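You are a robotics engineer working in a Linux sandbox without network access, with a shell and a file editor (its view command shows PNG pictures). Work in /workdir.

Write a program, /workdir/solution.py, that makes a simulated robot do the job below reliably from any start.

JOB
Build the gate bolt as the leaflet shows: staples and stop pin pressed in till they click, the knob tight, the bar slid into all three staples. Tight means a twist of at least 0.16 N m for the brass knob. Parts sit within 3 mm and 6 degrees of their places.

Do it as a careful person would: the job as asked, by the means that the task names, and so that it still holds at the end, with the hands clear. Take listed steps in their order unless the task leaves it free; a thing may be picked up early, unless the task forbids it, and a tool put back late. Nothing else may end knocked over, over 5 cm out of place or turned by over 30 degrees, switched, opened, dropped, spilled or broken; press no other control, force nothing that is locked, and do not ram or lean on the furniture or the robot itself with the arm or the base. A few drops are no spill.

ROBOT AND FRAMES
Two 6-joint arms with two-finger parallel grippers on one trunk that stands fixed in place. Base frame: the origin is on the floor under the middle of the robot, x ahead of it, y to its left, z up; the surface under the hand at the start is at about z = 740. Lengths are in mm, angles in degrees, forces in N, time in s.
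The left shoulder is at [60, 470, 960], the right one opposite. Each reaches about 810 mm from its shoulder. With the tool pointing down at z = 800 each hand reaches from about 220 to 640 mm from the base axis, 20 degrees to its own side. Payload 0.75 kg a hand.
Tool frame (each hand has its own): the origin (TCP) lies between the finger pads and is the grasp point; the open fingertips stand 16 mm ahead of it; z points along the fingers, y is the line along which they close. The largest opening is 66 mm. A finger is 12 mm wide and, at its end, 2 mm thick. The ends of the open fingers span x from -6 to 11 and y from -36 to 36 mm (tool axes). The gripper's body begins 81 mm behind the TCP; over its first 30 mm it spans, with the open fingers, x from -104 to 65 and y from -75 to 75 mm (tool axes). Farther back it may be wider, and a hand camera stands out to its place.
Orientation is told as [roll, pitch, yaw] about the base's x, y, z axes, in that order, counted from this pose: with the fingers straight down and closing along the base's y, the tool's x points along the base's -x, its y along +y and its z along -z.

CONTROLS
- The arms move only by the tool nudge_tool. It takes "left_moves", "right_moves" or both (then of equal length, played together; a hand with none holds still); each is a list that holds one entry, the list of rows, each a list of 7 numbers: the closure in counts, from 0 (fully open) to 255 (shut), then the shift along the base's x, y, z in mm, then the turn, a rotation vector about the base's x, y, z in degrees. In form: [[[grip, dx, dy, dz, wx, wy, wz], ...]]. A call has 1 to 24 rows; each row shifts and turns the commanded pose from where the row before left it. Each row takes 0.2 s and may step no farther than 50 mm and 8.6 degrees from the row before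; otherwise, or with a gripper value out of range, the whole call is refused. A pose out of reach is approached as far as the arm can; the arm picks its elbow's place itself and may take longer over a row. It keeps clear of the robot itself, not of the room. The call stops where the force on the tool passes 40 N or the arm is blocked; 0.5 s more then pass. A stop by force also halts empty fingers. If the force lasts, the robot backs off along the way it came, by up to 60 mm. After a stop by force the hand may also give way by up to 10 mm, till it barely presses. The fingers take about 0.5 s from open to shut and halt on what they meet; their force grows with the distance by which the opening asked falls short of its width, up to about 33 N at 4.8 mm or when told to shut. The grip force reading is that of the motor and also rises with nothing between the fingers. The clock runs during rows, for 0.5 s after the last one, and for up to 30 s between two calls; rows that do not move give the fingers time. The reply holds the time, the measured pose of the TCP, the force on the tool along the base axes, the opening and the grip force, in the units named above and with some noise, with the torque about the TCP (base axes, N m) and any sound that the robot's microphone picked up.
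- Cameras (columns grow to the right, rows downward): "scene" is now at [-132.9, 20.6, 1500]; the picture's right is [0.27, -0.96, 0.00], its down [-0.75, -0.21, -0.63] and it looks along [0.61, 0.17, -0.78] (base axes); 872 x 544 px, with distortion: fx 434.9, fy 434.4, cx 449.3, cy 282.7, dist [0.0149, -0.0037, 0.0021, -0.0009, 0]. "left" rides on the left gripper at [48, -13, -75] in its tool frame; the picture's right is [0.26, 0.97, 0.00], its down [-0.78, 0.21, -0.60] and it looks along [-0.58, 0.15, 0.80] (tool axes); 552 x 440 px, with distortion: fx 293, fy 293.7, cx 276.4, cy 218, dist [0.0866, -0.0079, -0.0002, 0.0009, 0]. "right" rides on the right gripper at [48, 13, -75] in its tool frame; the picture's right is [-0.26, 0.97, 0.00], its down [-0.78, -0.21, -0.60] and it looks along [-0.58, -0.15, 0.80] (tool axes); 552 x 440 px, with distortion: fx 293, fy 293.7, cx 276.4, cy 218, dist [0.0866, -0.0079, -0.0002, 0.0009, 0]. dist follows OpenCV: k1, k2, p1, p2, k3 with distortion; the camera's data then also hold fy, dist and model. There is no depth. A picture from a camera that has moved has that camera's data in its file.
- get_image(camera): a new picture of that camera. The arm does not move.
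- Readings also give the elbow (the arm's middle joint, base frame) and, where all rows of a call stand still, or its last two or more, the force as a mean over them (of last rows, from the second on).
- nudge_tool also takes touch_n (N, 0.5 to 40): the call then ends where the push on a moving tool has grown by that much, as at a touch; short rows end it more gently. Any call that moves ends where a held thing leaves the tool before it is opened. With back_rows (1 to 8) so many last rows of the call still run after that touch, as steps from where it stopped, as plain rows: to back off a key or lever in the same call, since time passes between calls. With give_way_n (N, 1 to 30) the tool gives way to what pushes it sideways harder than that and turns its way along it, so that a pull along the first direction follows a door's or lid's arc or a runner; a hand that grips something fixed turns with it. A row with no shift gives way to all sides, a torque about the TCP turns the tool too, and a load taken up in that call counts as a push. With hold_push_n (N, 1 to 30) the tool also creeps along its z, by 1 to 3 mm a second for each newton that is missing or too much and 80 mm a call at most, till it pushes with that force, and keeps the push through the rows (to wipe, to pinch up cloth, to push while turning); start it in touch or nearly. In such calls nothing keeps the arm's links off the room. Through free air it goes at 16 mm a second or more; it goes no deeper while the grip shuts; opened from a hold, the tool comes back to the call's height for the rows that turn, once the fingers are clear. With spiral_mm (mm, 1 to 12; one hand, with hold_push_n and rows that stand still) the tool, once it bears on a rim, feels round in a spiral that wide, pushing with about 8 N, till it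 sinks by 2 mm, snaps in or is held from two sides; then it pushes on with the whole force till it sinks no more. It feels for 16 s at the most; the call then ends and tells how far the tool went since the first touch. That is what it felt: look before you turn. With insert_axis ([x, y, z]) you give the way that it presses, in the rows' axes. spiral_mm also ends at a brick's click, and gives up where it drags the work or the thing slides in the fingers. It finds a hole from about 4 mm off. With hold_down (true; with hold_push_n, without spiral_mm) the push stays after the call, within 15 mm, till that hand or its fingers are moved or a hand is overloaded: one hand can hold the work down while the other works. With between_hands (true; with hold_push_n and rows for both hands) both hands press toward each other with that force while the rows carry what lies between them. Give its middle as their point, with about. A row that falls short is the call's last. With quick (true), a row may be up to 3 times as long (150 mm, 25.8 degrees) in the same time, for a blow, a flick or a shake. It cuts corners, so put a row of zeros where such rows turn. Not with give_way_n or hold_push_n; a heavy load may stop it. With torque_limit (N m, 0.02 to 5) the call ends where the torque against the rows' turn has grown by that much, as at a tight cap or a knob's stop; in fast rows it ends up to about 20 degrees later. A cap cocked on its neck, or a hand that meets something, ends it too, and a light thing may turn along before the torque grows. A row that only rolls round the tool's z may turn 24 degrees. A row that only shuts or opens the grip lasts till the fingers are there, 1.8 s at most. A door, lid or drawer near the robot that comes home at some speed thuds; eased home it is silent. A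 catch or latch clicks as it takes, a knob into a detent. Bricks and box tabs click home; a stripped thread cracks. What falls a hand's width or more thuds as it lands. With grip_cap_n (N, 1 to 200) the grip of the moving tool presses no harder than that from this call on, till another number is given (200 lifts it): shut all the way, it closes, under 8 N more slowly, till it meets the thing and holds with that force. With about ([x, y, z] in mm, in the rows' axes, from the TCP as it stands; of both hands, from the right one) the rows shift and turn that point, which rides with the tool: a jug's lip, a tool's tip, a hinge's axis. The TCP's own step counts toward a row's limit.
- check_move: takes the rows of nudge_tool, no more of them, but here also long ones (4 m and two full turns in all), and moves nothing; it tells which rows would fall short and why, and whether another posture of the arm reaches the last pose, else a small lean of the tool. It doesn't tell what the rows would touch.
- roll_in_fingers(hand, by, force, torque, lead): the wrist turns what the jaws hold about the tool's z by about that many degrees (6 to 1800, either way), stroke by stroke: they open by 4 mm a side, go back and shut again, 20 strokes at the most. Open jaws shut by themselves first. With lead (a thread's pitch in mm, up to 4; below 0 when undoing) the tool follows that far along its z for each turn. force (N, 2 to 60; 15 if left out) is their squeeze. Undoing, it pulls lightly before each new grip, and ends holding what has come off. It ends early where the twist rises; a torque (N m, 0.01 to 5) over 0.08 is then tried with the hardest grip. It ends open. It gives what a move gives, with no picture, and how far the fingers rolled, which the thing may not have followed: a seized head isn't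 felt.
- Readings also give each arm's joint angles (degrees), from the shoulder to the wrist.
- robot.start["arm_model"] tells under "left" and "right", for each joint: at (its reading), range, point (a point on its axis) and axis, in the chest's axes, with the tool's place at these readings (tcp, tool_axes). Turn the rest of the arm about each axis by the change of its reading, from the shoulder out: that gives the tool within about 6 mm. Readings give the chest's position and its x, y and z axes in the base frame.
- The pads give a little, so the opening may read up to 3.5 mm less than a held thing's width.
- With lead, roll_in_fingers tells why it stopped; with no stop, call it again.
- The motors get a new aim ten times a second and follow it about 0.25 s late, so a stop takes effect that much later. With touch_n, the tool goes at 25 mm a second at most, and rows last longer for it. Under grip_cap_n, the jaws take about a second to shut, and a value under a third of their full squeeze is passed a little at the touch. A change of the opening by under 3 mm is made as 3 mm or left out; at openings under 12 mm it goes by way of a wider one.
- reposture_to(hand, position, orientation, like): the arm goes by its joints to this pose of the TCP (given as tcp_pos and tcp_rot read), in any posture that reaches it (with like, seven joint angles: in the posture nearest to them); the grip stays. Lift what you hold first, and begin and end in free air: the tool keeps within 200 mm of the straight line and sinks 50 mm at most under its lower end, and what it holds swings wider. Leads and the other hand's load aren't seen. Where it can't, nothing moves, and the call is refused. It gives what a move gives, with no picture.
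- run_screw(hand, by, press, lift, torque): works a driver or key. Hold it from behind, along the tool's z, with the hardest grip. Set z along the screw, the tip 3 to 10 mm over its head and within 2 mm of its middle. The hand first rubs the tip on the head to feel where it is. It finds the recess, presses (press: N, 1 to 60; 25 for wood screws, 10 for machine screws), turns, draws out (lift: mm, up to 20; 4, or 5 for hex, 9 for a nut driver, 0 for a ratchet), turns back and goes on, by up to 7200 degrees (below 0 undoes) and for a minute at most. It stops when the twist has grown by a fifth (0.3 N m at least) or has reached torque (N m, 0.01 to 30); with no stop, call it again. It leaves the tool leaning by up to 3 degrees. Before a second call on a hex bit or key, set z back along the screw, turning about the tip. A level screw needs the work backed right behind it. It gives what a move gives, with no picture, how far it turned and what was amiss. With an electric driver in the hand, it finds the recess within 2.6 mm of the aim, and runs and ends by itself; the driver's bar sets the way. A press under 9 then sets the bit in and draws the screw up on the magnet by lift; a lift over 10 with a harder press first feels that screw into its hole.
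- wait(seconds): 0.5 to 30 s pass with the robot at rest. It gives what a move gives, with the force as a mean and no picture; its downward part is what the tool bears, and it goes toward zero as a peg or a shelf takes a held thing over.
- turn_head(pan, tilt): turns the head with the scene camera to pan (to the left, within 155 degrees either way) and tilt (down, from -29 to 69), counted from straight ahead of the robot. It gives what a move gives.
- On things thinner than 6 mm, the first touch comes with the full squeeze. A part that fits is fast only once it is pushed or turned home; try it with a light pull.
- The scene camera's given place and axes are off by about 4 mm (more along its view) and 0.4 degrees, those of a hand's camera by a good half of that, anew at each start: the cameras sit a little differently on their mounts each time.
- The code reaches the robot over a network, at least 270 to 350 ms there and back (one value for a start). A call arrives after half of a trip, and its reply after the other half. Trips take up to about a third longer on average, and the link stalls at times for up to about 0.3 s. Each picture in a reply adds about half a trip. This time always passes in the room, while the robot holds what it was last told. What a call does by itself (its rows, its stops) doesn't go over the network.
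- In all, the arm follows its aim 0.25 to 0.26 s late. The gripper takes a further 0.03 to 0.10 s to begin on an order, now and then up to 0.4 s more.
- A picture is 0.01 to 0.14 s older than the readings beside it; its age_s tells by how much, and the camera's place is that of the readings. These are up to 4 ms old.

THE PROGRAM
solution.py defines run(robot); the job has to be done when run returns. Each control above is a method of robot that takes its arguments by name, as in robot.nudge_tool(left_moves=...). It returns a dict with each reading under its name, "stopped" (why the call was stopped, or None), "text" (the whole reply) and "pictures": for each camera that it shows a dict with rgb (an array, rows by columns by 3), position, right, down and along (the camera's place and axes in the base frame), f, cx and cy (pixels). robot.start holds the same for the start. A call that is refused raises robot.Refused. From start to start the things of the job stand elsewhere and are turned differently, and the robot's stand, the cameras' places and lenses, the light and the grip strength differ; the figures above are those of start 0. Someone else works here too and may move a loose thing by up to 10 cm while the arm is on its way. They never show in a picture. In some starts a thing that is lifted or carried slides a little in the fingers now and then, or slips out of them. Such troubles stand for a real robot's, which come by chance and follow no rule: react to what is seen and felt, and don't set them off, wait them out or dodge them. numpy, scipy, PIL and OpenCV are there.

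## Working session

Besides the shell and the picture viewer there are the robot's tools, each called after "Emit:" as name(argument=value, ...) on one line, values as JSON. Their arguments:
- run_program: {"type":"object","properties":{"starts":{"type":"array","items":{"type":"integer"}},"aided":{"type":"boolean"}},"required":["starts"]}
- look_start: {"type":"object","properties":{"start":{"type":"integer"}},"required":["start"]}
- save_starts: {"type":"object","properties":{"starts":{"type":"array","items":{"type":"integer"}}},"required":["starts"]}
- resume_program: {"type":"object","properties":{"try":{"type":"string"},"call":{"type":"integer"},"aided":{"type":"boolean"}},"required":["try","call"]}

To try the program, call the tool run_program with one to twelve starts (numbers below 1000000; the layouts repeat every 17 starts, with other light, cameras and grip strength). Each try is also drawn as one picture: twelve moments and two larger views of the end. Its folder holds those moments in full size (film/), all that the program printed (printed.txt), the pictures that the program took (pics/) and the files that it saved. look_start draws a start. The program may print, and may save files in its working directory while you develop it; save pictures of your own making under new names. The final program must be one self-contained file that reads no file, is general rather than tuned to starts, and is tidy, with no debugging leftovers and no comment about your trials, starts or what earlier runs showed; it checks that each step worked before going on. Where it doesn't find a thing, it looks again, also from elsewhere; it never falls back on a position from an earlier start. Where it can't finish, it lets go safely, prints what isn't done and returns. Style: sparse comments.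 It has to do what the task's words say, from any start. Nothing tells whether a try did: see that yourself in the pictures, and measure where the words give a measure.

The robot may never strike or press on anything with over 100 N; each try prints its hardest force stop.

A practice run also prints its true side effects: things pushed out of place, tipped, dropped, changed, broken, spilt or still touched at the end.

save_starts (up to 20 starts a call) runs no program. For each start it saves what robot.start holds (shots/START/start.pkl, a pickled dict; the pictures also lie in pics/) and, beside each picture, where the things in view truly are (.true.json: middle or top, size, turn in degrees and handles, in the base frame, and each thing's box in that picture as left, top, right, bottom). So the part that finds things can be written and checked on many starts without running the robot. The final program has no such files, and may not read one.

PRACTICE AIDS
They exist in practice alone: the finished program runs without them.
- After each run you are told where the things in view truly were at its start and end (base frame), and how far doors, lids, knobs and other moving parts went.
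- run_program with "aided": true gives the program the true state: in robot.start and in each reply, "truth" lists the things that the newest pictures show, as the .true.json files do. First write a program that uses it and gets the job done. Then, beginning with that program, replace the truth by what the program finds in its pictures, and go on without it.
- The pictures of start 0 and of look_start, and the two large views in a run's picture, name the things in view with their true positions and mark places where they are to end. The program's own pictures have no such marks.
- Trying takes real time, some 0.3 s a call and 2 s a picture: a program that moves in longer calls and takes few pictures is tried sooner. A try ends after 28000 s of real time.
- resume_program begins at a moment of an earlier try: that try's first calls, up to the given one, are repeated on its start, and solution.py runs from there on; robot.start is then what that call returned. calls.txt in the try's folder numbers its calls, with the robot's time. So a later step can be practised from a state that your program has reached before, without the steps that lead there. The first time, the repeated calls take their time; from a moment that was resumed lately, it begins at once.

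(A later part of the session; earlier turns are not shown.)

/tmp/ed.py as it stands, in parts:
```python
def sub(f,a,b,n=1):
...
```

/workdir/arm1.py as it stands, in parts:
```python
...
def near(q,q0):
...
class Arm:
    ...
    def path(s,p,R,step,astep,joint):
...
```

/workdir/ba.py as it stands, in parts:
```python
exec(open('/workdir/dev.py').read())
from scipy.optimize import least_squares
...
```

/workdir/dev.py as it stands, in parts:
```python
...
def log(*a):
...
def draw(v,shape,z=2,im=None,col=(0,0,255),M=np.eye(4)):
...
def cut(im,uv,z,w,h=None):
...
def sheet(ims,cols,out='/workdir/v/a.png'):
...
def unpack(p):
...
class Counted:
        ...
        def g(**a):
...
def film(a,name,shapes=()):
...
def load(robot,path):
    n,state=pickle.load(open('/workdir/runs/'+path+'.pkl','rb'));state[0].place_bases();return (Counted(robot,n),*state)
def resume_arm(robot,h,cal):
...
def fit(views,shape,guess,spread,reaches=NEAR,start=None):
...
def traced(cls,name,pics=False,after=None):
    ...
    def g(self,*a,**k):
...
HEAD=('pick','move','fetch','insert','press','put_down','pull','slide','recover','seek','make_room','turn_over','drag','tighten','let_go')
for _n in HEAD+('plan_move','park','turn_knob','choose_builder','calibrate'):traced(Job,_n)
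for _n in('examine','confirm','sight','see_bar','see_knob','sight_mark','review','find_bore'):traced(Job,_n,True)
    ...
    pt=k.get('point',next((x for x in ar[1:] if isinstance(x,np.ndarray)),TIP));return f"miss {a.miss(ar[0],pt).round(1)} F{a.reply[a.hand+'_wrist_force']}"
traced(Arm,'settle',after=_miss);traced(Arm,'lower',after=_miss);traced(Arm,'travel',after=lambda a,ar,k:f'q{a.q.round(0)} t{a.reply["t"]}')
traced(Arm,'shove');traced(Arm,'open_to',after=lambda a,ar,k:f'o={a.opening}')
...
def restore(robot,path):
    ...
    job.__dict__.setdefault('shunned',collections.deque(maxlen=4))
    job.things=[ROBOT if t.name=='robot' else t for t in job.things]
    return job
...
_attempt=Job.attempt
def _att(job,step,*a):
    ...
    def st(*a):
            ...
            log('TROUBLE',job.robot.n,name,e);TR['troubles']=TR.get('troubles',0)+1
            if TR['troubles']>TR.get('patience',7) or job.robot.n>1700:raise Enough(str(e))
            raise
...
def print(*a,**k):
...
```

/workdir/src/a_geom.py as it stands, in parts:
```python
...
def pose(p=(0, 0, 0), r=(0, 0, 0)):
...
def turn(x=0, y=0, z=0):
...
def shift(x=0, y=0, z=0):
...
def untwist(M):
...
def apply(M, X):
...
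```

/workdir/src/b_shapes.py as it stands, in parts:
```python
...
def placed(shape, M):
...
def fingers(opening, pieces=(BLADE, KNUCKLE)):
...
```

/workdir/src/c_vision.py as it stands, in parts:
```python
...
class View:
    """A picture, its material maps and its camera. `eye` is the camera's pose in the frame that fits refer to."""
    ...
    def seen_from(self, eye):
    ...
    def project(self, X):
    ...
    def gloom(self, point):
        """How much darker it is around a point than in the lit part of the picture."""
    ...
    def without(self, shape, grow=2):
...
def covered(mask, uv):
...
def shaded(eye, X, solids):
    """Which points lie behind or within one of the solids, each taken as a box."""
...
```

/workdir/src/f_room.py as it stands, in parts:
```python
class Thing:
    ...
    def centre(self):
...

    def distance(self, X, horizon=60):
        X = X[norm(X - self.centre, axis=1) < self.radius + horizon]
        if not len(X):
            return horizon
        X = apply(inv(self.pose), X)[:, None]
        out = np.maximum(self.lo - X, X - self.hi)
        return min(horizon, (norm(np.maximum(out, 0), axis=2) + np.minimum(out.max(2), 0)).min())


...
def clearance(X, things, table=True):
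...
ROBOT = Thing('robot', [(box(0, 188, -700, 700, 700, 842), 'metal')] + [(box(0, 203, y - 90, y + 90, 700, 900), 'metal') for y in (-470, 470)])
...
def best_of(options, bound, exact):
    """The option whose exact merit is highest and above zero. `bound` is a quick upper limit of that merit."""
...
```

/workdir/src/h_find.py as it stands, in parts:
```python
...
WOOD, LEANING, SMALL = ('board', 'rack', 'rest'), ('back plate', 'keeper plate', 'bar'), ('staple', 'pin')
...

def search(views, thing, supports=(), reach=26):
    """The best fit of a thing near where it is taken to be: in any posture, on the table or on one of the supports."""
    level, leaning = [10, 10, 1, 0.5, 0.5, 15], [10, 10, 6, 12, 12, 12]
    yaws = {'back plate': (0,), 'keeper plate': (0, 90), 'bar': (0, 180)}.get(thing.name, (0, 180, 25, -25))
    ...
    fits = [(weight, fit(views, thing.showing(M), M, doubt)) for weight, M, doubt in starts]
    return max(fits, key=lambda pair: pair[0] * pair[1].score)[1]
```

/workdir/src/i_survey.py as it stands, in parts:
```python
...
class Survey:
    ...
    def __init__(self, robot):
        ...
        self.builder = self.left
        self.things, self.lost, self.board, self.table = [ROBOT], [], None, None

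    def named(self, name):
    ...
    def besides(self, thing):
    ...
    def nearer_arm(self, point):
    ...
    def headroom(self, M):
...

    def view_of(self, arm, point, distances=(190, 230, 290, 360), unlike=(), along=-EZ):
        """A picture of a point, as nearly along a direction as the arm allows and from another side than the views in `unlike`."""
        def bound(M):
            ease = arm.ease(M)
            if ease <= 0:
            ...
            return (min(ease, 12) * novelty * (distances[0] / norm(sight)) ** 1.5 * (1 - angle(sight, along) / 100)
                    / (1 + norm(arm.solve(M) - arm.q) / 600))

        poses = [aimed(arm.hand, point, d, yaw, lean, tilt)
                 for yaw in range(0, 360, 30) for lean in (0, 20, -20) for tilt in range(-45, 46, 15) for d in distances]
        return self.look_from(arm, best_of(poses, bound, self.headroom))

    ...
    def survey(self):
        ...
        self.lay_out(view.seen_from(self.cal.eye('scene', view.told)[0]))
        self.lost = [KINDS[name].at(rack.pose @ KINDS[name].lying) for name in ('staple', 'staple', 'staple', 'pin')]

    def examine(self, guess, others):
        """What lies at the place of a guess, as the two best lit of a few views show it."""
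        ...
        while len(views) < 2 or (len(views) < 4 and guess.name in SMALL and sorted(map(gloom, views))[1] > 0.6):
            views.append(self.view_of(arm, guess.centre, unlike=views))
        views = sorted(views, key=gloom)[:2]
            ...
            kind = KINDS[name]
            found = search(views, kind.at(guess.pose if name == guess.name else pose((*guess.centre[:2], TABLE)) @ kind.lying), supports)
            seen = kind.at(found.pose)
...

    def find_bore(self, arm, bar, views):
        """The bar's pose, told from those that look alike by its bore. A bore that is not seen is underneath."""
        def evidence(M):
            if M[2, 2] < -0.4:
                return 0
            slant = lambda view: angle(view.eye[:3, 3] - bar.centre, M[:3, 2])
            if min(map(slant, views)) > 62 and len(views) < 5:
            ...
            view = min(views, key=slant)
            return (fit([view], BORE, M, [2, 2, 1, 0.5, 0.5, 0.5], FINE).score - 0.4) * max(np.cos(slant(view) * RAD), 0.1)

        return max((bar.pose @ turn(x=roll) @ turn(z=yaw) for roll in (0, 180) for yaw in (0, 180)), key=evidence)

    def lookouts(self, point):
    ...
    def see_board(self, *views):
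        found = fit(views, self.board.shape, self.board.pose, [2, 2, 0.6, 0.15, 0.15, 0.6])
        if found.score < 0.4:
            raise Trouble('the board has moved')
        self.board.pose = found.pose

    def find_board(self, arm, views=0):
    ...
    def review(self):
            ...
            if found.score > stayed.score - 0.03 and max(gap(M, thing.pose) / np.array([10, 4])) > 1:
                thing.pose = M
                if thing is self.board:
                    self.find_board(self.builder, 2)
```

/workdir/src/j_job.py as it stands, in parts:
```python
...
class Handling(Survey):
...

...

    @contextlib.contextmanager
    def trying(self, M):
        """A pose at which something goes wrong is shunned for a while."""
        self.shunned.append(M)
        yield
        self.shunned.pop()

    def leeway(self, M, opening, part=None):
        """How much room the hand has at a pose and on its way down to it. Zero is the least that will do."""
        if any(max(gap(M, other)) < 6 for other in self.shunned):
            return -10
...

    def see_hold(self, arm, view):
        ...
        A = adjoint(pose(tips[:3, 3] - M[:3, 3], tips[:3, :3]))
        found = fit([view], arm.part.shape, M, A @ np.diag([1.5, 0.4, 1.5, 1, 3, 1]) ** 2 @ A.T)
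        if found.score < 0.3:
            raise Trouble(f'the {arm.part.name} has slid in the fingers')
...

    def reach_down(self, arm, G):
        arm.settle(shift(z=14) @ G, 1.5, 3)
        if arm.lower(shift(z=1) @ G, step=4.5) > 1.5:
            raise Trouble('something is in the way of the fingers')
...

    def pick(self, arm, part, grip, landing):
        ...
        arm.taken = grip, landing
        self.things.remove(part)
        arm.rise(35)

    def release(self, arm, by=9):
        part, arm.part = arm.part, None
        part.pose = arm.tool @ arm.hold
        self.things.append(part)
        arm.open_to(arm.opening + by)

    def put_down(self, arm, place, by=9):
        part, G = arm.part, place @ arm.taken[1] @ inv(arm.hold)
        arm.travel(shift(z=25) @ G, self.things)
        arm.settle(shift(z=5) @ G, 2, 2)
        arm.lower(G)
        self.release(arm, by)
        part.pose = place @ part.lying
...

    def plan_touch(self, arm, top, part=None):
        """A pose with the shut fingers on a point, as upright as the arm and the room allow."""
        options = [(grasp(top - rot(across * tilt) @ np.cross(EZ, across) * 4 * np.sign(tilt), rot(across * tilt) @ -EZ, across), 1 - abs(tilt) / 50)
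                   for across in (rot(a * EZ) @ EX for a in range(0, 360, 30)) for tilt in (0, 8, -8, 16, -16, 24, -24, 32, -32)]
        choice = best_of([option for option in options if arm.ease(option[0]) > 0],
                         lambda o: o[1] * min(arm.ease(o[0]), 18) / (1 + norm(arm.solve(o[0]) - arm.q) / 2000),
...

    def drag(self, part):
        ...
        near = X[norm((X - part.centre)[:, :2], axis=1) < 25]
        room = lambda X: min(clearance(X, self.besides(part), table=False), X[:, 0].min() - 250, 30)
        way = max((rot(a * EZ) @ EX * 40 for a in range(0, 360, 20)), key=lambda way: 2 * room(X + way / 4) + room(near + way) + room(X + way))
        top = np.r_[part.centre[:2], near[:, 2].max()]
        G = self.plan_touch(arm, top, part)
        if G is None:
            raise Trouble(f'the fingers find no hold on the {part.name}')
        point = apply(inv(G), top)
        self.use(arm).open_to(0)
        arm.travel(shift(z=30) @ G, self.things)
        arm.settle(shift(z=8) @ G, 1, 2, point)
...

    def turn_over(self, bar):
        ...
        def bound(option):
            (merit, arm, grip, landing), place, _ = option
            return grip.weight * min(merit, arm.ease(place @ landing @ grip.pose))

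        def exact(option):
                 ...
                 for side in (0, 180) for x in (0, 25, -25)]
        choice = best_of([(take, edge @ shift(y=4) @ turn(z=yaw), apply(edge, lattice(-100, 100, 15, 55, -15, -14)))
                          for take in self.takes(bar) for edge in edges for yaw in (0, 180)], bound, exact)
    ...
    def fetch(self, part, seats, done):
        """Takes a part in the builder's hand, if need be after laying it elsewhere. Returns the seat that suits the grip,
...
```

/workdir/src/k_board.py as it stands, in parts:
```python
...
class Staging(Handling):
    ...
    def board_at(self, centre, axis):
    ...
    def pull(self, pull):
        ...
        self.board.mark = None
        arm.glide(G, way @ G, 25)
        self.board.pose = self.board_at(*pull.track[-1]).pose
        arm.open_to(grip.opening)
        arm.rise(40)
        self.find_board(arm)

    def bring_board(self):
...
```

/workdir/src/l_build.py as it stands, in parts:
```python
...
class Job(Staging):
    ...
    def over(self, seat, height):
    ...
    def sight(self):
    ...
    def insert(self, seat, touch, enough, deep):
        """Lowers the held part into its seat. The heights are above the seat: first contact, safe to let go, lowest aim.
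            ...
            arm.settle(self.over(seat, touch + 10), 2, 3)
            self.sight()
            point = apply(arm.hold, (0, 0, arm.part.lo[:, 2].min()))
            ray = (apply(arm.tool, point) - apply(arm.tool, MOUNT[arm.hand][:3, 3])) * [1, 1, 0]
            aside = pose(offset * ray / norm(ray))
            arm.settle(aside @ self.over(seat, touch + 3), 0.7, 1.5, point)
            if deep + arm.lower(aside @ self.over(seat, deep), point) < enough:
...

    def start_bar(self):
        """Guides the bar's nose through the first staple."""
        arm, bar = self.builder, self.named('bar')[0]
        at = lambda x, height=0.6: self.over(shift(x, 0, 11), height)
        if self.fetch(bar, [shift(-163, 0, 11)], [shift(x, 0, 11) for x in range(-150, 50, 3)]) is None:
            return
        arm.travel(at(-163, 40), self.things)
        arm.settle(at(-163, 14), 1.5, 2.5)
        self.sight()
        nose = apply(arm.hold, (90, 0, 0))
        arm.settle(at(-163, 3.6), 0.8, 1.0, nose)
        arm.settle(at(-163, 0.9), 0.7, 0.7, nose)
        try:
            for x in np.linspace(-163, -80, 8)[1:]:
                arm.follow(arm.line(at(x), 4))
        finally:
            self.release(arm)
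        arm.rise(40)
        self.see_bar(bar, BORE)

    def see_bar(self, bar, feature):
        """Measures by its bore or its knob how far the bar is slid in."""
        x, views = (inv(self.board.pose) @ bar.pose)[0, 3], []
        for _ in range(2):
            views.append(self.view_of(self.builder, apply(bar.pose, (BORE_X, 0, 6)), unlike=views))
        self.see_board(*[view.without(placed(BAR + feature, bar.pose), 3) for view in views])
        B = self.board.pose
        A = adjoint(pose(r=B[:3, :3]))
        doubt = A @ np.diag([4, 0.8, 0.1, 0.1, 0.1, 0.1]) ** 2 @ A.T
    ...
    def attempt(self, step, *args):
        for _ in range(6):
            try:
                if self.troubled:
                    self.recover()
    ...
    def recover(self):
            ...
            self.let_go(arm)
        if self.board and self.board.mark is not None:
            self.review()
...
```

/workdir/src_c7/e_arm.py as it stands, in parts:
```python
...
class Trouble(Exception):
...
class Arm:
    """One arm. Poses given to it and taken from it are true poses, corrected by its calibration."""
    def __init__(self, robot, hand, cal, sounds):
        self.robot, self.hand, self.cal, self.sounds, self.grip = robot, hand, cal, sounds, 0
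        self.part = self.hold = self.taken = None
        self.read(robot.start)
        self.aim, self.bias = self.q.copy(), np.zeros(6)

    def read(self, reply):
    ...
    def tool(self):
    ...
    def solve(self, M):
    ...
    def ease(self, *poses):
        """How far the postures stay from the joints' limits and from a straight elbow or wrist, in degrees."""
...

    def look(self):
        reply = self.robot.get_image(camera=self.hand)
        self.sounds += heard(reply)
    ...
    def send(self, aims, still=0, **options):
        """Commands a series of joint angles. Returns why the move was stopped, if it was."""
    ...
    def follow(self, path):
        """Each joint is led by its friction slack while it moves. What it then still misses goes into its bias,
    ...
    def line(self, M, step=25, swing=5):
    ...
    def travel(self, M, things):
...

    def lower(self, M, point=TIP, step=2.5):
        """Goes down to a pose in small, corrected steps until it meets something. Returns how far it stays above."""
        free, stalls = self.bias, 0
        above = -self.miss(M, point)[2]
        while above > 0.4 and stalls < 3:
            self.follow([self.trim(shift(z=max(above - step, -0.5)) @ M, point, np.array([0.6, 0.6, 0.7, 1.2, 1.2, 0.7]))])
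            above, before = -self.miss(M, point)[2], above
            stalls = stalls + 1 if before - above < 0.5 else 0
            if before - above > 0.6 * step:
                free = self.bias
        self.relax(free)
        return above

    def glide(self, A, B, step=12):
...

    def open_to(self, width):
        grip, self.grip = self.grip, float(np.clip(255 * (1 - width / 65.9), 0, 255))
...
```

View /workdir/v/a.png

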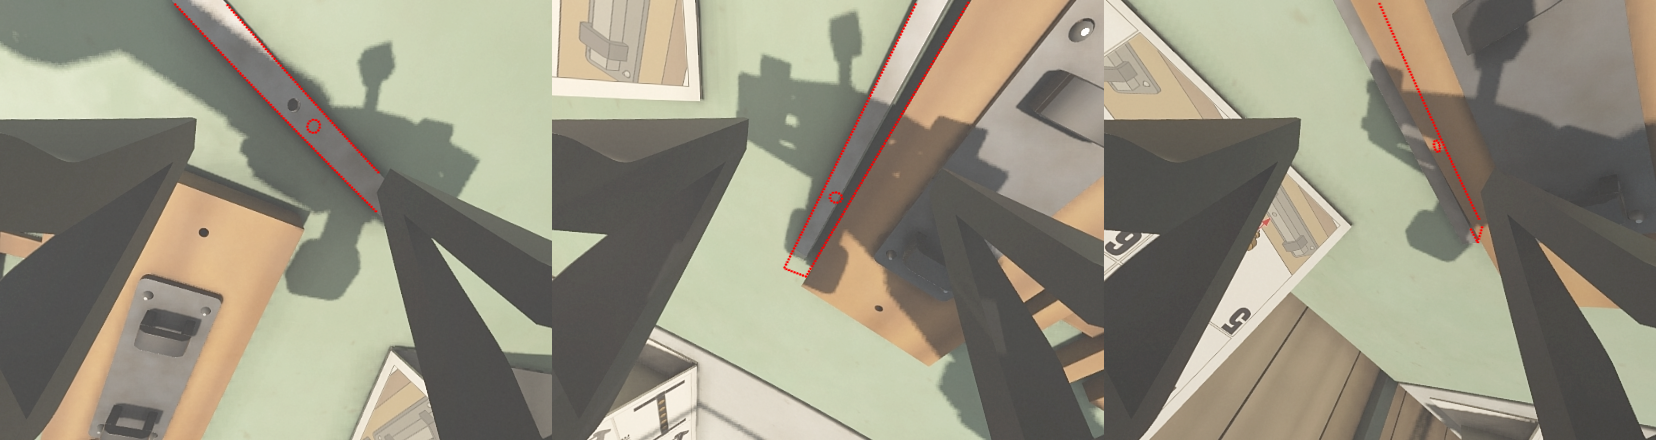

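```bash
cd /workdir; cat > /tmp/k.py <<'E'
import sys;sys.path.insert(0,'/workdir')
from dev import *
ims=[]
for f in sys.argv[1:]:
    d=pickle.load(open('/workdir/runs/'+f,'rb'))
    vs,sh,gs,P=[x for x in d if len(x[1])==7][0]
    for p in vs[:2]:
        v=unpack(p);ims.append(cut(draw(v,[],3),v.project(P[:3,3]),3,380))
sheet(ims,4)
E
python3 /tmp/k.py 044_start43/v0223_examine.pkl 044_start43/v0348_examine.pkl 044_start43/v0385_examine.pkl 044_start49/v0322_examine.pkl; ls runs/044_start43/v02[0-9]*examine* | tr '\n' ' '
```

```text
runs/044_start43/v0211_examine.pkl runs/044_start43/v0215_examine.pkl runs/044_start43/v0219_examine.pkl runs/044_start43/v0223_examine.pkl runs/044_start43/v0245_examine.pkl runs/044_start43/v0249_examine.pkl runs/044_start43/v0273_examine.pkl runs/044_start43/v0277_examine.pkl 
```

View /workdir/v/a.png

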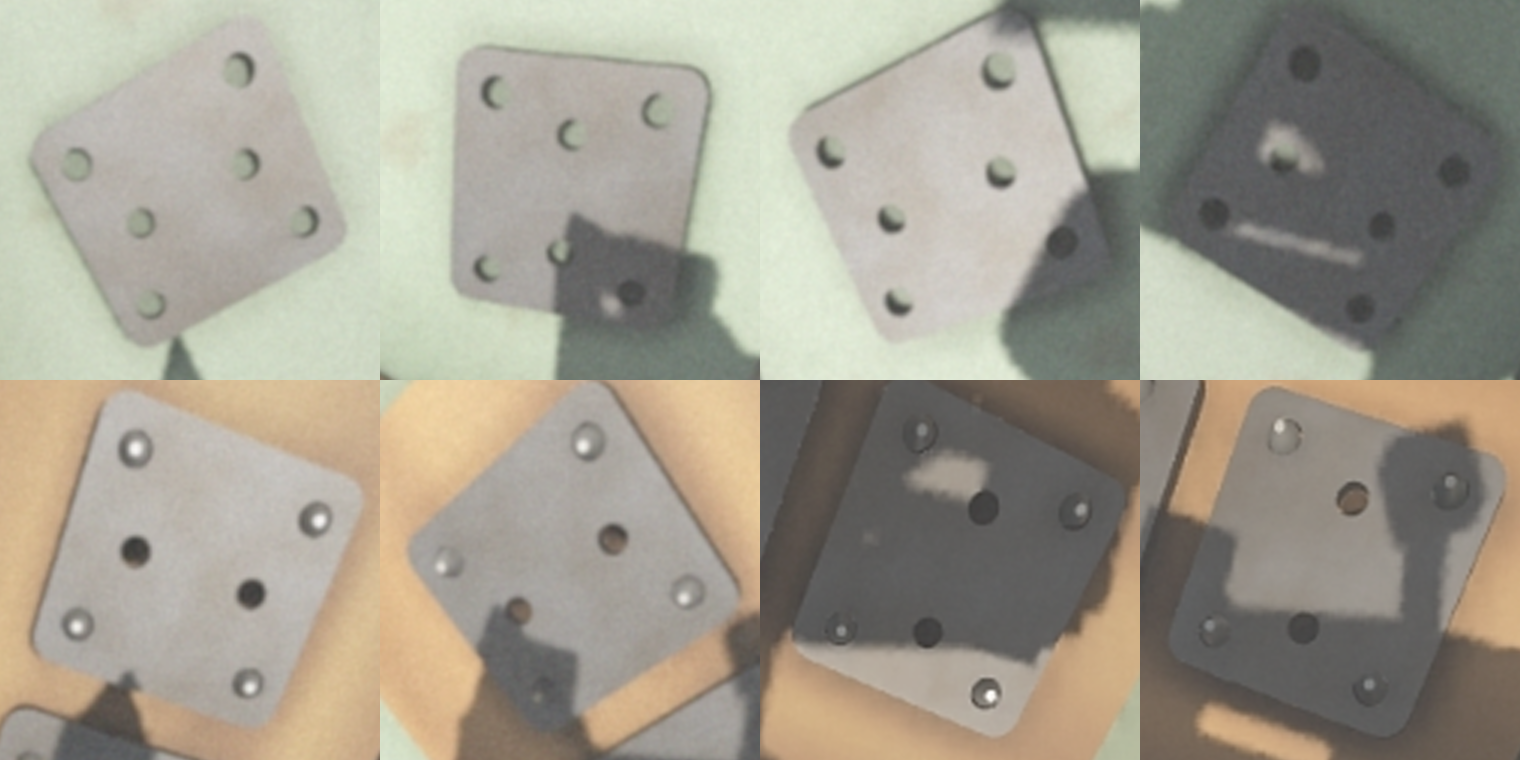

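```bash
cd /workdir && cp -r src src_c8 && cat /tmp/ed.py && cat > /tmp/e1.py <<'E'
from ed import sub
# field of view
sub('e_arm.py',"""        self.part = self.hold = self.taken = None
""","""        self.part = self.hold = self.taken = None
        self.field = View(robot.start['pictures'][hand]).seen_from(MOUNT[hand]).without(fingers(66), 4)
""")
sub('e_arm.py',"""    def look(self):
""","""    def sees(self, M, X):
        \"\"\"The share of some points that the camera has in view past the open fingers.\"\"\"
        return 1 - covered(self.field.hidden, self.field.project(apply(inv(M), X))).mean()

    def look(self):
""")
sub('f_room.py',"""    def distance(self, X, horizon=60):
        X = X[norm(X - self.centre, axis=1) < self.radius + horizon]
        if not len(X):
            return horizon
        X = apply(inv(self.pose), X)[:, None]
        out = np.maximum(self.lo - X, X - self.hi)
        return min(horizon, (norm(np.maximum(out, 0), axis=2) + np.minimum(out.max(2), 0)).min())
""","""    def gaps(self, X):
        X = apply(inv(self.pose), X)[:, None]
        out = np.maximum(self.lo - X, X - self.hi)
        return (norm(np.maximum(out, 0), axis=2) + np.minimum(out.max(2), 0)).min(1)

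    def distance(self, X, horizon=60):
        return self.gaps(X[norm(X - self.centre, axis=1) < self.radius + horizon]).min(initial=horizon)

    def surroundings(self, margin=15):
        \"\"\"Points that have to be in view to see the whole of it.\"\"\"
        X = apply(self.pose, box(*np.c_[self.lo.min(0), self.hi.max(0)].ravel())) - self.centre
        return self.centre + np.r_[X * [1 + margin / self.radius, 1 + margin / self.radius, 1], X / 4]
""")
sub('h_find.py',"""def search(views, thing, supports=(), reach=26):
    \"\"\"The best fit of a thing near where it is taken to be: in any posture, on the table or on one of the supports.\"\"\"
""","""def rests(thing, others):
    \"\"\"Whether the table and the other things can bear a thing in its pose.\"\"\"
    X = apply(thing.pose, thing.skin if thing.name in LEANING else thing.corners)
    gaps = np.min([X[:, 2] - TABLE] + [other.gaps(X) for other in others], 0)
    feet = X[gaps < 3.5, :2].astype(np.float32)
    return gaps.min() > -4 and len(feet) > 0 and cv2.pointPolygonTest(cv2.convexHull(feet), tuple(thing.centre[:2]), True) > -7


def search(views, thing, supports, near, reach=26):
    \"\"\"The best fit of a thing near where it is taken to be: in any posture, on the table or on one of the supports.\"\"\"
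""")
sub('h_find.py',"""    return max(fits, key=lambda pair: pair[0] * pair[1].score)[1]""",
"""    return max(fits, key=lambda pair: pair[0] * pair[1].score * (1 if rests(thing.at(pair[1].pose), near) else 0.75))[1]""")
sub('i_survey.py',"""    def view_of(self, arm, point, distances=(190, 230, 290, 360), unlike=(), along=-EZ):
        \"\"\"A picture of a point, as nearly along a direction as the arm allows and from another side than the views in `unlike`.\"\"\"
        def bound(M):
""","""    def view_of(self, arm, point, distances=(190, 230, 290, 360), unlike=(), along=-EZ, spots=None):
        \"\"\"A picture of a point and of the spots around it, as nearly along a direction as the arm allows
        and from another side than the views in `unlike`.\"\"\"
        spots = point[None] if spots is None else spots
        blocks = [(inv(thing.pose), thing.shape[0][0]) for thing in self.named('board') + self.named('rack') if thing.distance(point[None]) > 0]

        def bound(M):
""")
sub('i_survey.py',"""                    / (1 + norm(arm.solve(M) - arm.q) / 600))

""","""                    * (0.1 + arm.sees(M, spots)) ** 4 / (1 + norm(arm.solve(M) - arm.q) / 600))

        def exact(M):
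            eye = apply(M, MOUNT[arm.hand][:3, 3])
            behind = sum(shaded(apply(A, eye), apply(A, spots + 4 * EZ), [block]).mean() for A, block in blocks)
            return min(self.headroom(M), bound(M) / (1 + 4 * behind))

""")
sub('i_survey.py',"best_of(poses, bound, self.headroom)","best_of(poses, bound, exact)")
sub('i_survey.py',"views.append(self.view_of(arm, guess.centre, unlike=views))","views.append(self.view_of(arm, guess.centre, unlike=views, spots=guess.surroundings()))")
sub('i_survey.py',"@ kind.lying), supports)","@ kind.lying), supports, near)")
sub('i_survey.py',"""        def evidence(M):
            if M[2, 2] < -0.4:
                return 0
""","""        def evidence(option):
            M, slid = option
            if M[2, 2] < -0.4:
                return -abs(slid)
""")
sub('i_survey.py',"""            return (fit([view], BORE, M, [2, 2, 1, 0.5, 0.5, 0.5], FINE).score - 0.4) * max(np.cos(slant(view) * RAD), 0.1)

        return max((bar.pose @ turn(x=roll) @ turn(z=yaw) for roll in (0, 180) for yaw in (0, 180)), key=evidence)
""","""            score = fit([view], BORE, M, [2, 2, 1, 0.5, 0.5, 0.5], FINE).score
            return (score - 0.4 - 0.06 * abs(slid) ** 0.5) * max(np.cos(slant(view) * RAD), 0.1)

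        return max(((bar.pose @ turn(x=roll) @ turn(z=yaw) @ shift(slid), slid)
                    for roll in (0, 180) for yaw in (0, 180) for slid in (0, 6, -6, 12, -12, 17, -17)), key=evidence)[0]
""")
# board recovery
sub('i_survey.py',"""        if found.score < 0.4:
            raise Trouble('the board has moved')""","""        if found.score < 0.4:
            self.board.mark = None
            raise Trouble('the board has moved')""")
sub('i_survey.py',"""                thing.pose = M
                if thing is self.board:
                    self.find_board(self.builder, 2)""","""                thing.pose, thing.mark = M, None
        if self.board.mark is None:
            self.find_board(self.nearer_arm(self.board.centre), 2)""")
sub('i_survey.py',"self.things, self.lost, self.board, self.table = [ROBOT], [], None, None","self.things, self.lost, self.board, self.table, self.surveyed = [ROBOT], [], None, None, False")
sub('i_survey.py',"""for name in ('staple', 'staple', 'staple', 'pin')]
""","""for name in ('staple', 'staple', 'staple', 'pin')]
        self.surveyed = True
""")
sub('l_build.py',"if self.board and self.board.mark is not None:","if self.surveyed:")
sub('l_build.py',"""        for _ in range(6):
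            try:
                if self.troubled""","""        for _ in range(10):
            try:
                if self.troubled""")
sub('k_board.py',"""        arm.glide(G, way @ G, 25)
        self.board.pose = self.board_at(*pull.track[-1]).pose
""","""        try:
            arm.glide(G, way @ G, 25)
        finally:
            done = min(gap(arm.tool, G)[0] / abs(pull.way), 1)
            self.board.pose = self.board_at(*pull.track[round(done * (len(pull.track) - 1))]).pose
""")
# drag
sub('j_job.py',"""        room = lambda X: min(clearance(X, self.besides(part), table=False), X[:, 0].min() - 250, 30)
        way = max((rot(a * EZ) @ EX * 40 for a in range(0, 360, 20)), key=lambda way: 2 * room(X + way / 4) + room(near + way) + room(X + way))
        top = np.r_[part.centre[:2], near[:, 2].max()]
        G = self.plan_touch(arm, top, part)
        if G is None:
            raise Trouble(f'the fingers find no hold on the {part.name}')
""","""        top = np.r_[part.centre[:2], near[:, 2].max()]
        room = lambda X: min(clearance(X, self.besides(part), table=False), X[:, 0].min() - 250, 30)
        way = max((rot(a * EZ) @ EX * 40 for a in range(0, 360, 20)), key=lambda way: 2 * room(X + way / 4) + room(near + way) + room(X + way))
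        G = self.plan_touch(arm, top, part, way)
        if G is None:
            raise Trouble(f'the fingers find no hold on the {part.name}')
""")
sub('j_job.py',"""    def plan_touch(self, arm, top, part=None):
        \"\"\"A pose with the shut fingers on a point, as upright as the arm and the room allow.\"\"\"""","""    def plan_touch(self, arm, top, part=None, way=(0, 0, 0)):
        \"\"\"A pose with the shut fingers on a point, from which they can go a way, as upright as the arm and the room allow.\"\"\"""")
sub('j_job.py',"""[option for option in options if arm.ease(option[0]) > 0],""","""[option for option in options if arm.ease(option[0], pose(way) @ option[0]) > 0],""")
sub('j_job.py',"""            (merit, arm, grip, landing), place, _ = option
            return grip.weight * min(merit, arm.ease(place @ landing @ grip.pose))
""","""            (merit, arm, grip, landing), place, below = option
            G = place @ landing @ grip.pose
            return grip.weight * min(merit, arm.ease(G, pose(below.mean(0) - place[:3, 3]) @ G))
""")
sub('j_job.py',"edge @ shift(y=4) @","edge @ shift(y=5) @")
# hold
sub('j_job.py',"""        found = fit([view], arm.part.shape, M, A @ np.diag([1.5, 0.4, 1.5, 1, 3, 1]) ** 2 @ A.T)
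""","""        swings, doubt = ((0,), [1.5, 0.4, 1.5, 1, 3, 1]) if arm.part.name in LEANING else ((0, 8, -8, 16, -16), [2.5, 0.4, 2.5, 1, 8, 1])
        fits = [fit([view], arm.part.shape, M, A @ np.diag(doubt) ** 2 @ A.T, NEAR, tips @ turn(y=swing) @ inv(tips) @ M) for swing in swings]
        found = max(fits, key=lambda found: found.score - 0.005 * gap(found.pose, M)[1])
""")
sub('l_build.py',"""            self.sight()
            point = apply(arm.hold, (0, 0, arm.part.lo[:, 2].min()))
""","""            self.sight()
            if min(arm.ease(self.over(seat, enough)), self.leeway(self.over(seat, enough), arm.opening)) < -5:
                raise Trouble(f'the {arm.part.name} has swung too far in the fingers')
            point = apply(arm.hold, (0, 0, arm.part.lo[:, 2].min()))
""")
E
cd /tmp && python3 e1.py && cd /workdir && python3 - <<'E'
s=open('dev.py').read()
s=s.replace("""    job.things=[ROBOT if""","""    job.__dict__.setdefault('surveyed',job.todo[0][0]!='find the board')
    for a in job.arms:
        if not hasattr(a,'field'):a.field=View(job.robot.get_image(camera=a.hand)['pictures'][a.hand]).seen_from(MOUNT[a.hand]).without(fingers(66),4)
    job.things=[ROBOT if""")
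s=s.replace("TR.get('patience',7) or job.robot.n>1700","TR.get('patience',14) or job.robot.n>2000")
open('dev.py','w').write(s)
E
cat > solution.py <<'E'
import sys;sys.path.insert(0,'/workdir')
from dev import *
def run(robot):
    job=restore(robot,'044_start45/ck_start_the_bar')
    arm,bar=job.builder,job.named('bar')[0]
    def get():
        job.fetch(bar,[shift(-163,0,11)],[]);arm.travel(job.over(shift(-163,0,11),40),job.things)
    job.troubled=False;_attempt(job,get);job.sounds.clear()
    for cap,dy,dz in [(6,0,0),(6,0,1.5),(6,0,-1.5),(6,1.5,0),(6,-1.5,0),(6,0,3),(6,3,0),(6,-3,0),(200,0,0),(200,0,-1.5),(200,0,1.5),(200,1.5,0),(200,-1.5,0)]:
        at=lambda x,h=.6:job.over(shift(x,dy,11),h+dz)
        arm.settle(at(-163,14),1.5,2.5);job.sight();H=arm.hold;B=job.board.pose
        nose=apply(arm.hold,(90,0,0))
        arm.settle(at(-163,3.6),.8,1,nose);arm.settle(at(-163,.9),.7,.7,nose)
        arm.send([],still=4,grip_cap_n=cap)
        log('TEST',cap,dy,dz,arm.opening,arm.reply['left_grasp_force'])
        for x in np.linspace(-163,-80,8)[1:5]:
            arm.follow(arm.line(at(x),4))
            log('  ST',round(x),untwist(inv(B)@arm.tool@arm.hold@shift(90)).round(1),(B[:3,:3].T@arm.reply['left_wrist_force']).round(0),job.sounds)
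        v=film(arm,f't{job.robot.n}',[placed(BAR,arm.tool@arm.hold)])
        f=fit([v.without(placed(BAR,v.tool@arm.hold),4)],job.board.shape,B,[10,10,.6,.15,.15,2],WIDE);g=fit([v],BAR,v.tool@H,[6,.6,1.5,1,3,2])
        log('  MOVED board',untwist(inv(B)@f.pose).round(1),round(f.score,2),'hold',untwist(inv(v.tool@H)@g.pose).round(1),round(g.score,2))
        if job.sounds:break
        job.board.pose=f.pose
        for x in (-127,-139,-151,-166):arm.follow(arm.line(at(x),4))
        arm.send([],still=4,grip_cap_n=200)
        if job.sounds:log('popped on way back');break
E
python3 -c "import dev"
```

```text
def sub(f,a,b,n=1):
    p='/workdir/src/'+f if not f.startswith('/') else f
    s=open(p).read();assert a in s,(f,a[:70]);open(p,'w').write(s.replace(a,b) if n==0 else s.replace(a,b,n))
```

Emit:
resume_program(try="044_start45", call=537, aided=true)

```text
start 45: the program crashed; ended at 1181 s after 2 calls; force stops 0; side effects: none; picture: runs/045_start45/film.png
truly, at the start (base frame, mm): oak show board middle [499.0, 173.0, 758.0], turned -174.0 degrees; back plate middle [313.0, 386.0, 756.0], turned 90.0 degrees; keeper plate middle [575.0, 420.0, 742.0], turned 122.0 degrees; slide bar middle [544.0, 295.0, 746.0], turned -11.0 degrees; guide staple middle [296.0, -182.0, 747.0], turned -157.0 degrees; guide staple middle [316.0, 46.0, 747.0], turned 113.0 degrees; guide staple middle [551.0, 35.0, 747.0], turned 47.0 degrees; brass knob middle [428.0, -216.0, 753.0], turned -139.0 degrees; stop pin middle [303.0, -93.0, 748.0], turned -118.0 degrees; plate rest middle [370.0, 390.0, 747.0], turned -92.0 degrees; staple rack middle [370.0, -180.0, 752.0], turned -90.0 degrees; leaflet middle [794.0, 157.0, 873.0], turned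 -83.0 degrees
truly, at the end (base frame, mm): oak show board middle [425.0, 132.0, 758.0], turned -146.0 degrees; back plate middle [434.0, 138.0, 770.0], turned -147.0 degrees; keeper plate middle [340.0, 76.0, 770.0], turned -146.0 degrees; slide bar middle [544.0, 295.0, 746.0], turned -11.0 degrees; guide staple middle [340.0, 75.0, 774.0], turned 33.0 degrees; guide staple middle [471.0, 162.0, 774.0], turned -147.0 degrees; guide staple middle [396.0, 112.0, 774.0], turned -147.0 degrees; brass knob middle [428.0, -216.0, 753.0], turned -139.0 degrees; stop pin middle [303.0, -93.0, 748.0], turned -118.0 degrees; staple rack middle [370.0, -180.0, 752.0], turned -90.0 degrees; plate rest middle [370.0, 390.0, 747.0], turned -92.0 degrees
Traceback (most recent call last):
  File "solution.py", line 8, in run
    job.troubled=False;_attempt(job,get);job.sounds.clear()
                       ^^^^^^^^
NameError: name '_attempt' is not defined
```

```bash
cd /workdir && sed -i 's/_attempt(job,get)/job.attempt(get)/' solution.py && python3 smoke.py; cat smoke.py
```

```text
smoke ok 7
import os,pickle,runpy,sys,shutil
os.makedirs('/tmp/smoke',exist_ok=True);os.chdir('/tmp/smoke')
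if os.path.exists('log.txt'):os.remove('log.txt')
class Done(BaseException):pass
class R:
    start=pickle.load(open('/workdir/shots/3/start.pkl','rb'));n=0
    class Refused(Exception):pass
    def __getattr__(s,k):
        def f(**a):
            R.n+=1
            if R.n>6:raise Done
            return dict(R.start,stopped=None)
        return f
try:runpy.run_path('/workdir/solution.py')['run'](R())
except Done:print('smoke ok',R.n)
```

Emit:
resume_program(try="044_start45", call=537, aided=true)

```text
start 45: the program crashed; ended at 1286 s after 57 calls; force stops 0; side effects: none; picture: runs/046_start45/film.png
truly, at the start (base frame, mm): oak show board middle [499.0, 173.0, 758.0], turned -174.0 degrees; back plate middle [313.0, 386.0, 756.0], turned 90.0 degrees; keeper plate middle [575.0, 420.0, 742.0], turned 122.0 degrees; slide bar middle [544.0, 295.0, 746.0], turned -11.0 degrees; guide staple middle [296.0, -182.0, 747.0], turned -157.0 degrees; guide staple middle [316.0, 46.0, 747.0], turned 113.0 degrees; guide staple middle [551.0, 35.0, 747.0], turned 47.0 degrees; brass knob middle [428.0, -216.0, 753.0], turned -139.0 degrees; stop pin middle [303.0, -93.0, 748.0], turned -118.0 degrees; plate rest middle [370.0, 390.0, 747.0], turned -92.0 degrees; staple rack middle [370.0, -180.0, 752.0], turned -90.0 degrees; leaflet middle [794.0, 157.0, 873.0], turned -83.0 degrees
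truly, at the end (base frame, mm): oak show board middle [425.0, 132.0, 758.0], turned -146.0 degrees; back plate middle [434.0, 138.0, 770.0], turned -147.0 degrees; keeper plate middle [340.0, 76.0, 770.0], turned -146.0 degrees; slide bar middle [548.0, 218.0, 774.0], turned -145.0 degrees; guide staple middle [340.0, 75.0, 774.0], turned 33.0 degrees; guide staple middle [471.0, 162.0, 774.0], turned -146.0 degrees; guide staple middle [396.0, 112.0, 774.0], turned -147.0 degrees; brass knob middle [428.0, -216.0, 753.0], turned -139.0 degrees; stop pin middle [303.0, -93.0, 748.0], turned -118.0 degrees; plate rest middle [370.0, 390.0, 747.0], turned -92.0 degrees; leaflet middle [794.0, 157.0, 873.0], turned -83.0 degrees; staple rack middle [370.0, -180.0, 752.0], turned -90.0 degrees
Traceback (most recent call last):
  File "solution.py", line 17, in run
    arm.follow(arm.line(at(x),4))
    ~~~~~~~~~~^^^^^^^^^^^^^^^^^^^
  File "/workdir/src/e_arm.py", line 104, in follow
    raise Trouble(f'the {self.hand} arm was stopped: {stopped}')
dev.Trouble: the left arm was stopped: stopped in row 5 (left hand): the held thing left the tool; the commanded pose is now the measured one
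```

```bash
cd /workdir && grep -E 'TEST|ST |MOVED|\*\*\*|TROUBLE|popped' runs/046*/log.txt | cut -c1-150
```

```text
TEST 6 0 0 17.9 7.4
  ST -151 [-59.9  -1.   10.4  -0.4  -0.2   0.2] [ 2. -7. -5.] []
  ST -139 [-47.2  -0.    9.9  -0.3  -0.   -0.1] [ 2. -4. -6.] []
  ST -127 [-39.2   1.   10.7   0.2   0.    0.2] [-6. 11. -6.] []
  ST -116 [-25.3   0.1  12.1   0.2   0.   -0. ] [ 1. -1. -5.] []
  MOVED board [-0.3  0.1 -0.3 -0.  -0.1  0.1] 0.97 hold [-0.6 -0.3  1.1  1.2  1.5  0.7] 0.58
TEST 6 0 1.5 17.9 7.9
  ST -151 [-62.1   1.3   9.5   0.3   0.1   0.1] [-7. 13. -6.] []
  ST -139 [-59.3  -2.1  16.1   0.6   0.6   0.9] [-6.  7. -4.] []
      *** 594 [] stopped in row 5 (left hand): the held thing left the tool; the commanded pose is now the measured one
```

```bash
cd /workdir; cat > /tmp/n.py <<'E'
import sys;sys.path.insert(0,'/workdir')
from dev import *
c=[]
for f in sorted(glob.glob('/workdir/runs/04[04]_start*/v*_examine.pkl')):
    d=pickle.load(open(f,'rb'))
    x=[x for x in d if len(x[1])==1 and x[1][0][1]=='hole']
    if not x:continue
    vs,sh,gs,P=x[0]
    for p in vs:
        v=unpack(p);n=apply(P,(88,0,0));uv=v.project(n[None])
        if not covered(cv2.dilate(v.hidden,np.ones((25,25),np.uint8)),uv)[0] and 25<uv[0,1]<400 and v.gloom(n)<.3:c.append((norm(n-v.eye[:3,3]),v,uv[0],f))
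c.sort(key=lambda x:x[0])
print([(round(x[0]),x[3][-28:]) for x in c[:8]])
sheet([cut(draw(v,[],6),uv,6,380) for _,v,uv,_ in c[:8]],4)
E
python3 /tmp/n.py
```

```text
[(193, '44_start43/v0097_examine.pkl'), (203, '44_start40/v0683_examine.pkl'), (221, '44_start47/v0527_examine.pkl'), (222, '44_start49/v0613_examine.pkl'), (222, '044_start6/v0090_examine.pkl'), (223, '44_start45/v0567_examine.pkl'), (224, '44_start44/v0458_examine.pkl'), (224, '44_start49/v0646_examine.pkl')]
```

View /workdir/v/a.png

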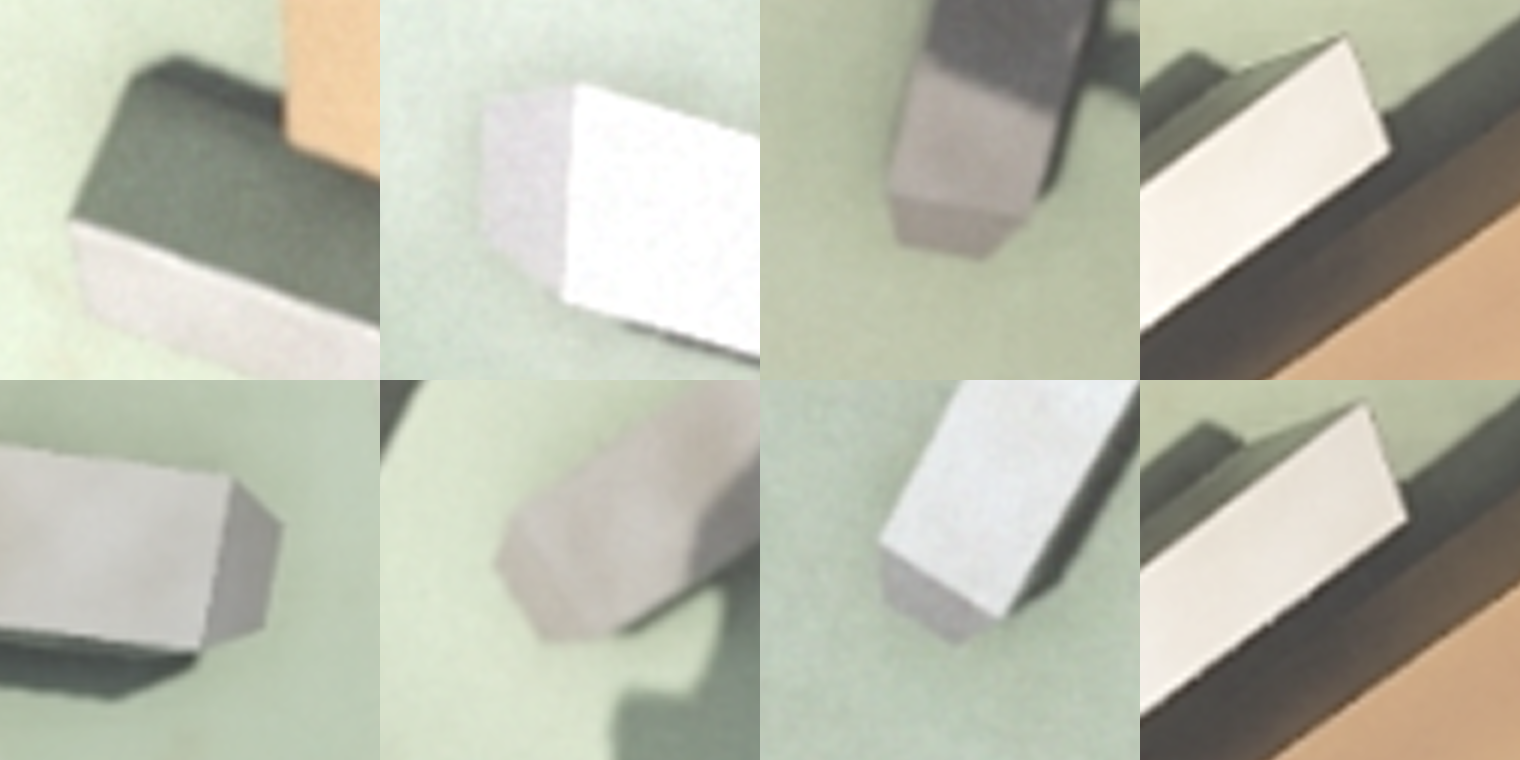

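```bash
cd /workdir && cat runs/04[04]_start*/log.txt | grep -o 'see_board s=[0-9.]*' | cut -d= -f2 | sort -n | awk '{a[NR]=$1} END{for(i=1;i<=25;i++)printf "%s ",a[i]; print "n",NR}' && cat > /tmp/e2.py <<'E'
from ed import sub
sub('e_arm.py',"""    def lower(self, M, point=TIP, step=2.5):
        \"\"\"Goes down to a pose in small, corrected steps until it meets something. Returns how far it stays above.\"\"\"
        free, stalls = self.bias, 0
        above = -self.miss(M, point)[2]
        while above > 0.4 and stalls < 3:
            self.follow([self.trim(shift(z=max(above - step, -0.5)) @ M, point, np.array([0.6, 0.6, 0.7, 1.2, 1.2, 0.7]))])
            above, before = -self.miss(M, point)[2], above
            stalls = stalls + 1 if before - above < 0.5 else 0
            if before - above > 0.6 * step:
                free = self.bias
        self.relax(free)
        return above
""","""    def creep(self, M, point=TIP, step=2.5, way=-EZ):
        \"\"\"Goes along a way to a pose in small, corrected steps until it meets something. Returns how far it stays short.\"\"\"
        free, stalls = self.bias, 0
        short = self.miss(M, point)[:3] @ way
        while short > 0.4 and stalls < 3:
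            self.follow([self.trim(pose(-way * max(short - step, -0.5)) @ M, point, np.array([0.6, 0.6, 0.7, 1.2, 1.2, 0.7]))])
            short, before = self.miss(M, point)[:3] @ way, short
            stalls = stalls + 1 if before - short < 0.5 else 0
            if before - short > 0.6 * step:
                free = self.bias
        self.relax(free)
        return short
""")
for f in ('j_job.py','l_build.py'):sub(f,'arm.lower(','arm.creep(',0)
sub('e_arm.py',"""    def open_to(self, width):""","""    @contextlib.contextmanager
    def loosely(self):
        \"\"\"Holds so lightly that the part can swivel between the fingers.\"\"\"
        self.send([], still=4, grip_cap_n=6)
        try:
            yield
        finally:
            self.send([], still=2, grip_cap_n=200)

    def open_to(self, width):""")
sub('j_job.py',"""        self.things.remove(part)
        arm.rise(35)

""","""        self.things.remove(part)
        if part.name == 'bar':
            self.unthread(arm)
        arm.rise(35)

    def unthread(self, arm):
        \"\"\"Draws the held bar back until no staple is over it.\"\"\"
        X = apply(inv(self.board.pose) @ arm.tool @ arm.hold, arm.part.skin)
        if (abs(X - (STAPLE_X[0], 0, 11)) < (14, 10, 10)).all(1).any():
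            way = -self.board.pose[:3, 0]
            level = shift(z=self.board.pose[2, 3] + 12 - apply(arm.tool, arm.hold[:3, 3])[2]) @ arm.tool
            with arm.loosely():
                arm.creep(pose(way * (X[:, 0].max() - STAPLE_X[0] + 13)) @ level, TIP, 5, way)

""")
s=open('/workdir/src/l_build.py').read()
a=s.index("    def start_bar(self):");b=s.index("    def see_bar(")
s=s[:a]+'''    def start_bar(self):
        """Guides the bar through the first staple, its nose down on the plate, until the plate can bear it."""
        arm, bar = self.builder, self.named('bar')[0]
        at = lambda x, height, y=0: self.over(shift(x, y, 11) @ turn(y=2), height)
        if self.fetch(bar, [shift(-163, 0, 11)], [shift(x, 0, 11) for x in range(-140, 50, 3)]) is None:
            return
        arm.travel(at(-163, 40), self.things)
        arm.settle(at(-163, 16), 1.5, 2.5)
        self.sight()
        nose, way = apply(arm.hold, (87, 0, 0)), self.board.pose[:3, 0]
        arm.settle(at(-163, 6), 0.8, 1.0, nose)
        with arm.loosely():
            for y in (0, 0, 0.8, -0.8, 1.6, -1.6):
                arm.settle(at(-161, 2.6, y), 0.7, 0.7, nose)
                if arm.creep(at(-136, 2.6, y), nose, 2.5, way) < 6:
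                    break
            else:
                arm.settle(at(-165, 3), 1.5, 1.5, nose)
                raise Trouble('the bar does not enter the staple')
            try:
                for x, height in ((-116, 1.8), (-98, 1.2), (-80, 0.8)):
                    arm.creep(at(x, height, y), TIP, 5, way)
            finally:
                self.release(arm)
        arm.rise(40)
        self.see_bar(bar, BORE)

'''+s[b:]
open('/workdir/src/l_build.py','w').write(s)
sub('/workdir/dev.py',"traced(Arm,'lower',after=_miss)","traced(Arm,'creep',after=_miss)")
sub('/workdir/dev.py',"'turn_knob',","'turn_knob','unthread',")
E
cd /tmp && python3 e2.py && cd /workdir && cat > solution.py <<'E'
import sys;sys.path.insert(0,'/workdir')
from dev import *
def run(robot):
    job=restore(robot,'044_start45/ck_start_the_bar')
    arm,bar=job.builder,job.named('bar')[0]
    at=lambda x,h,y=0:job.over(shift(x,y,11)@turn(y=2),h)
    def get():
        job.fetch(bar,[shift(-163,0,11)],[]);arm.travel(at(-163,40),job.things)
    job.troubled=False;job.attempt(get);job.sounds.clear()
    f0=Arm.follow;trace=[]
    def ff(a,p):
        f0(a,p);trace.append(untwist(inv(job.board.pose)@arm.tool@arm.hold@shift(87))[:3].round(1).tolist())
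    Arm.follow=ff
    for dy,dz in [(0,0),(0,0),(.8,0),(-.8,0),(1.6,0),(-1.6,0),(0,1.5),(0,-1.5),(2.5,0),(-2.5,0),(0,0)]:
        arm.settle(at(-163,16),1.5,2.5);job.sight();H=arm.hold;B=job.board.pose
        nose,way=apply(arm.hold,(87,0,0)),B[:3,0]
        arm.settle(at(-163,6),.8,1,nose)
        with arm.loosely():
            arm.settle(at(-161,2.6+dz,dy),.7,.7,nose);trace.clear()
            r=arm.creep(at(-136,2.6+dz,dy),nose,2.5,way)
            log('TEST',dy,dz,'short',round(r,1),job.sounds,trace);trace.clear()
            if r<6:
                for x,h in((-116,1.8),(-98,1.2),(-80,.8)):arm.creep(at(x,h+dz/2,dy/2),TIP,5,way)
                log('  ST',job.sounds,trace[::2])
            job.unthread(arm)
        if job.sounds:break
E
python3 smoke.py
```

```text
0.53 0.55 0.56 0.56 0.60 0.63 0.64 0.66 0.67 0.67 0.67 0.68 0.68 0.69 0.70 0.70 0.70 0.71 0.71 0.71 0.71 0.72 0.72 0.72 0.72 n 328
smoke ok 7
```

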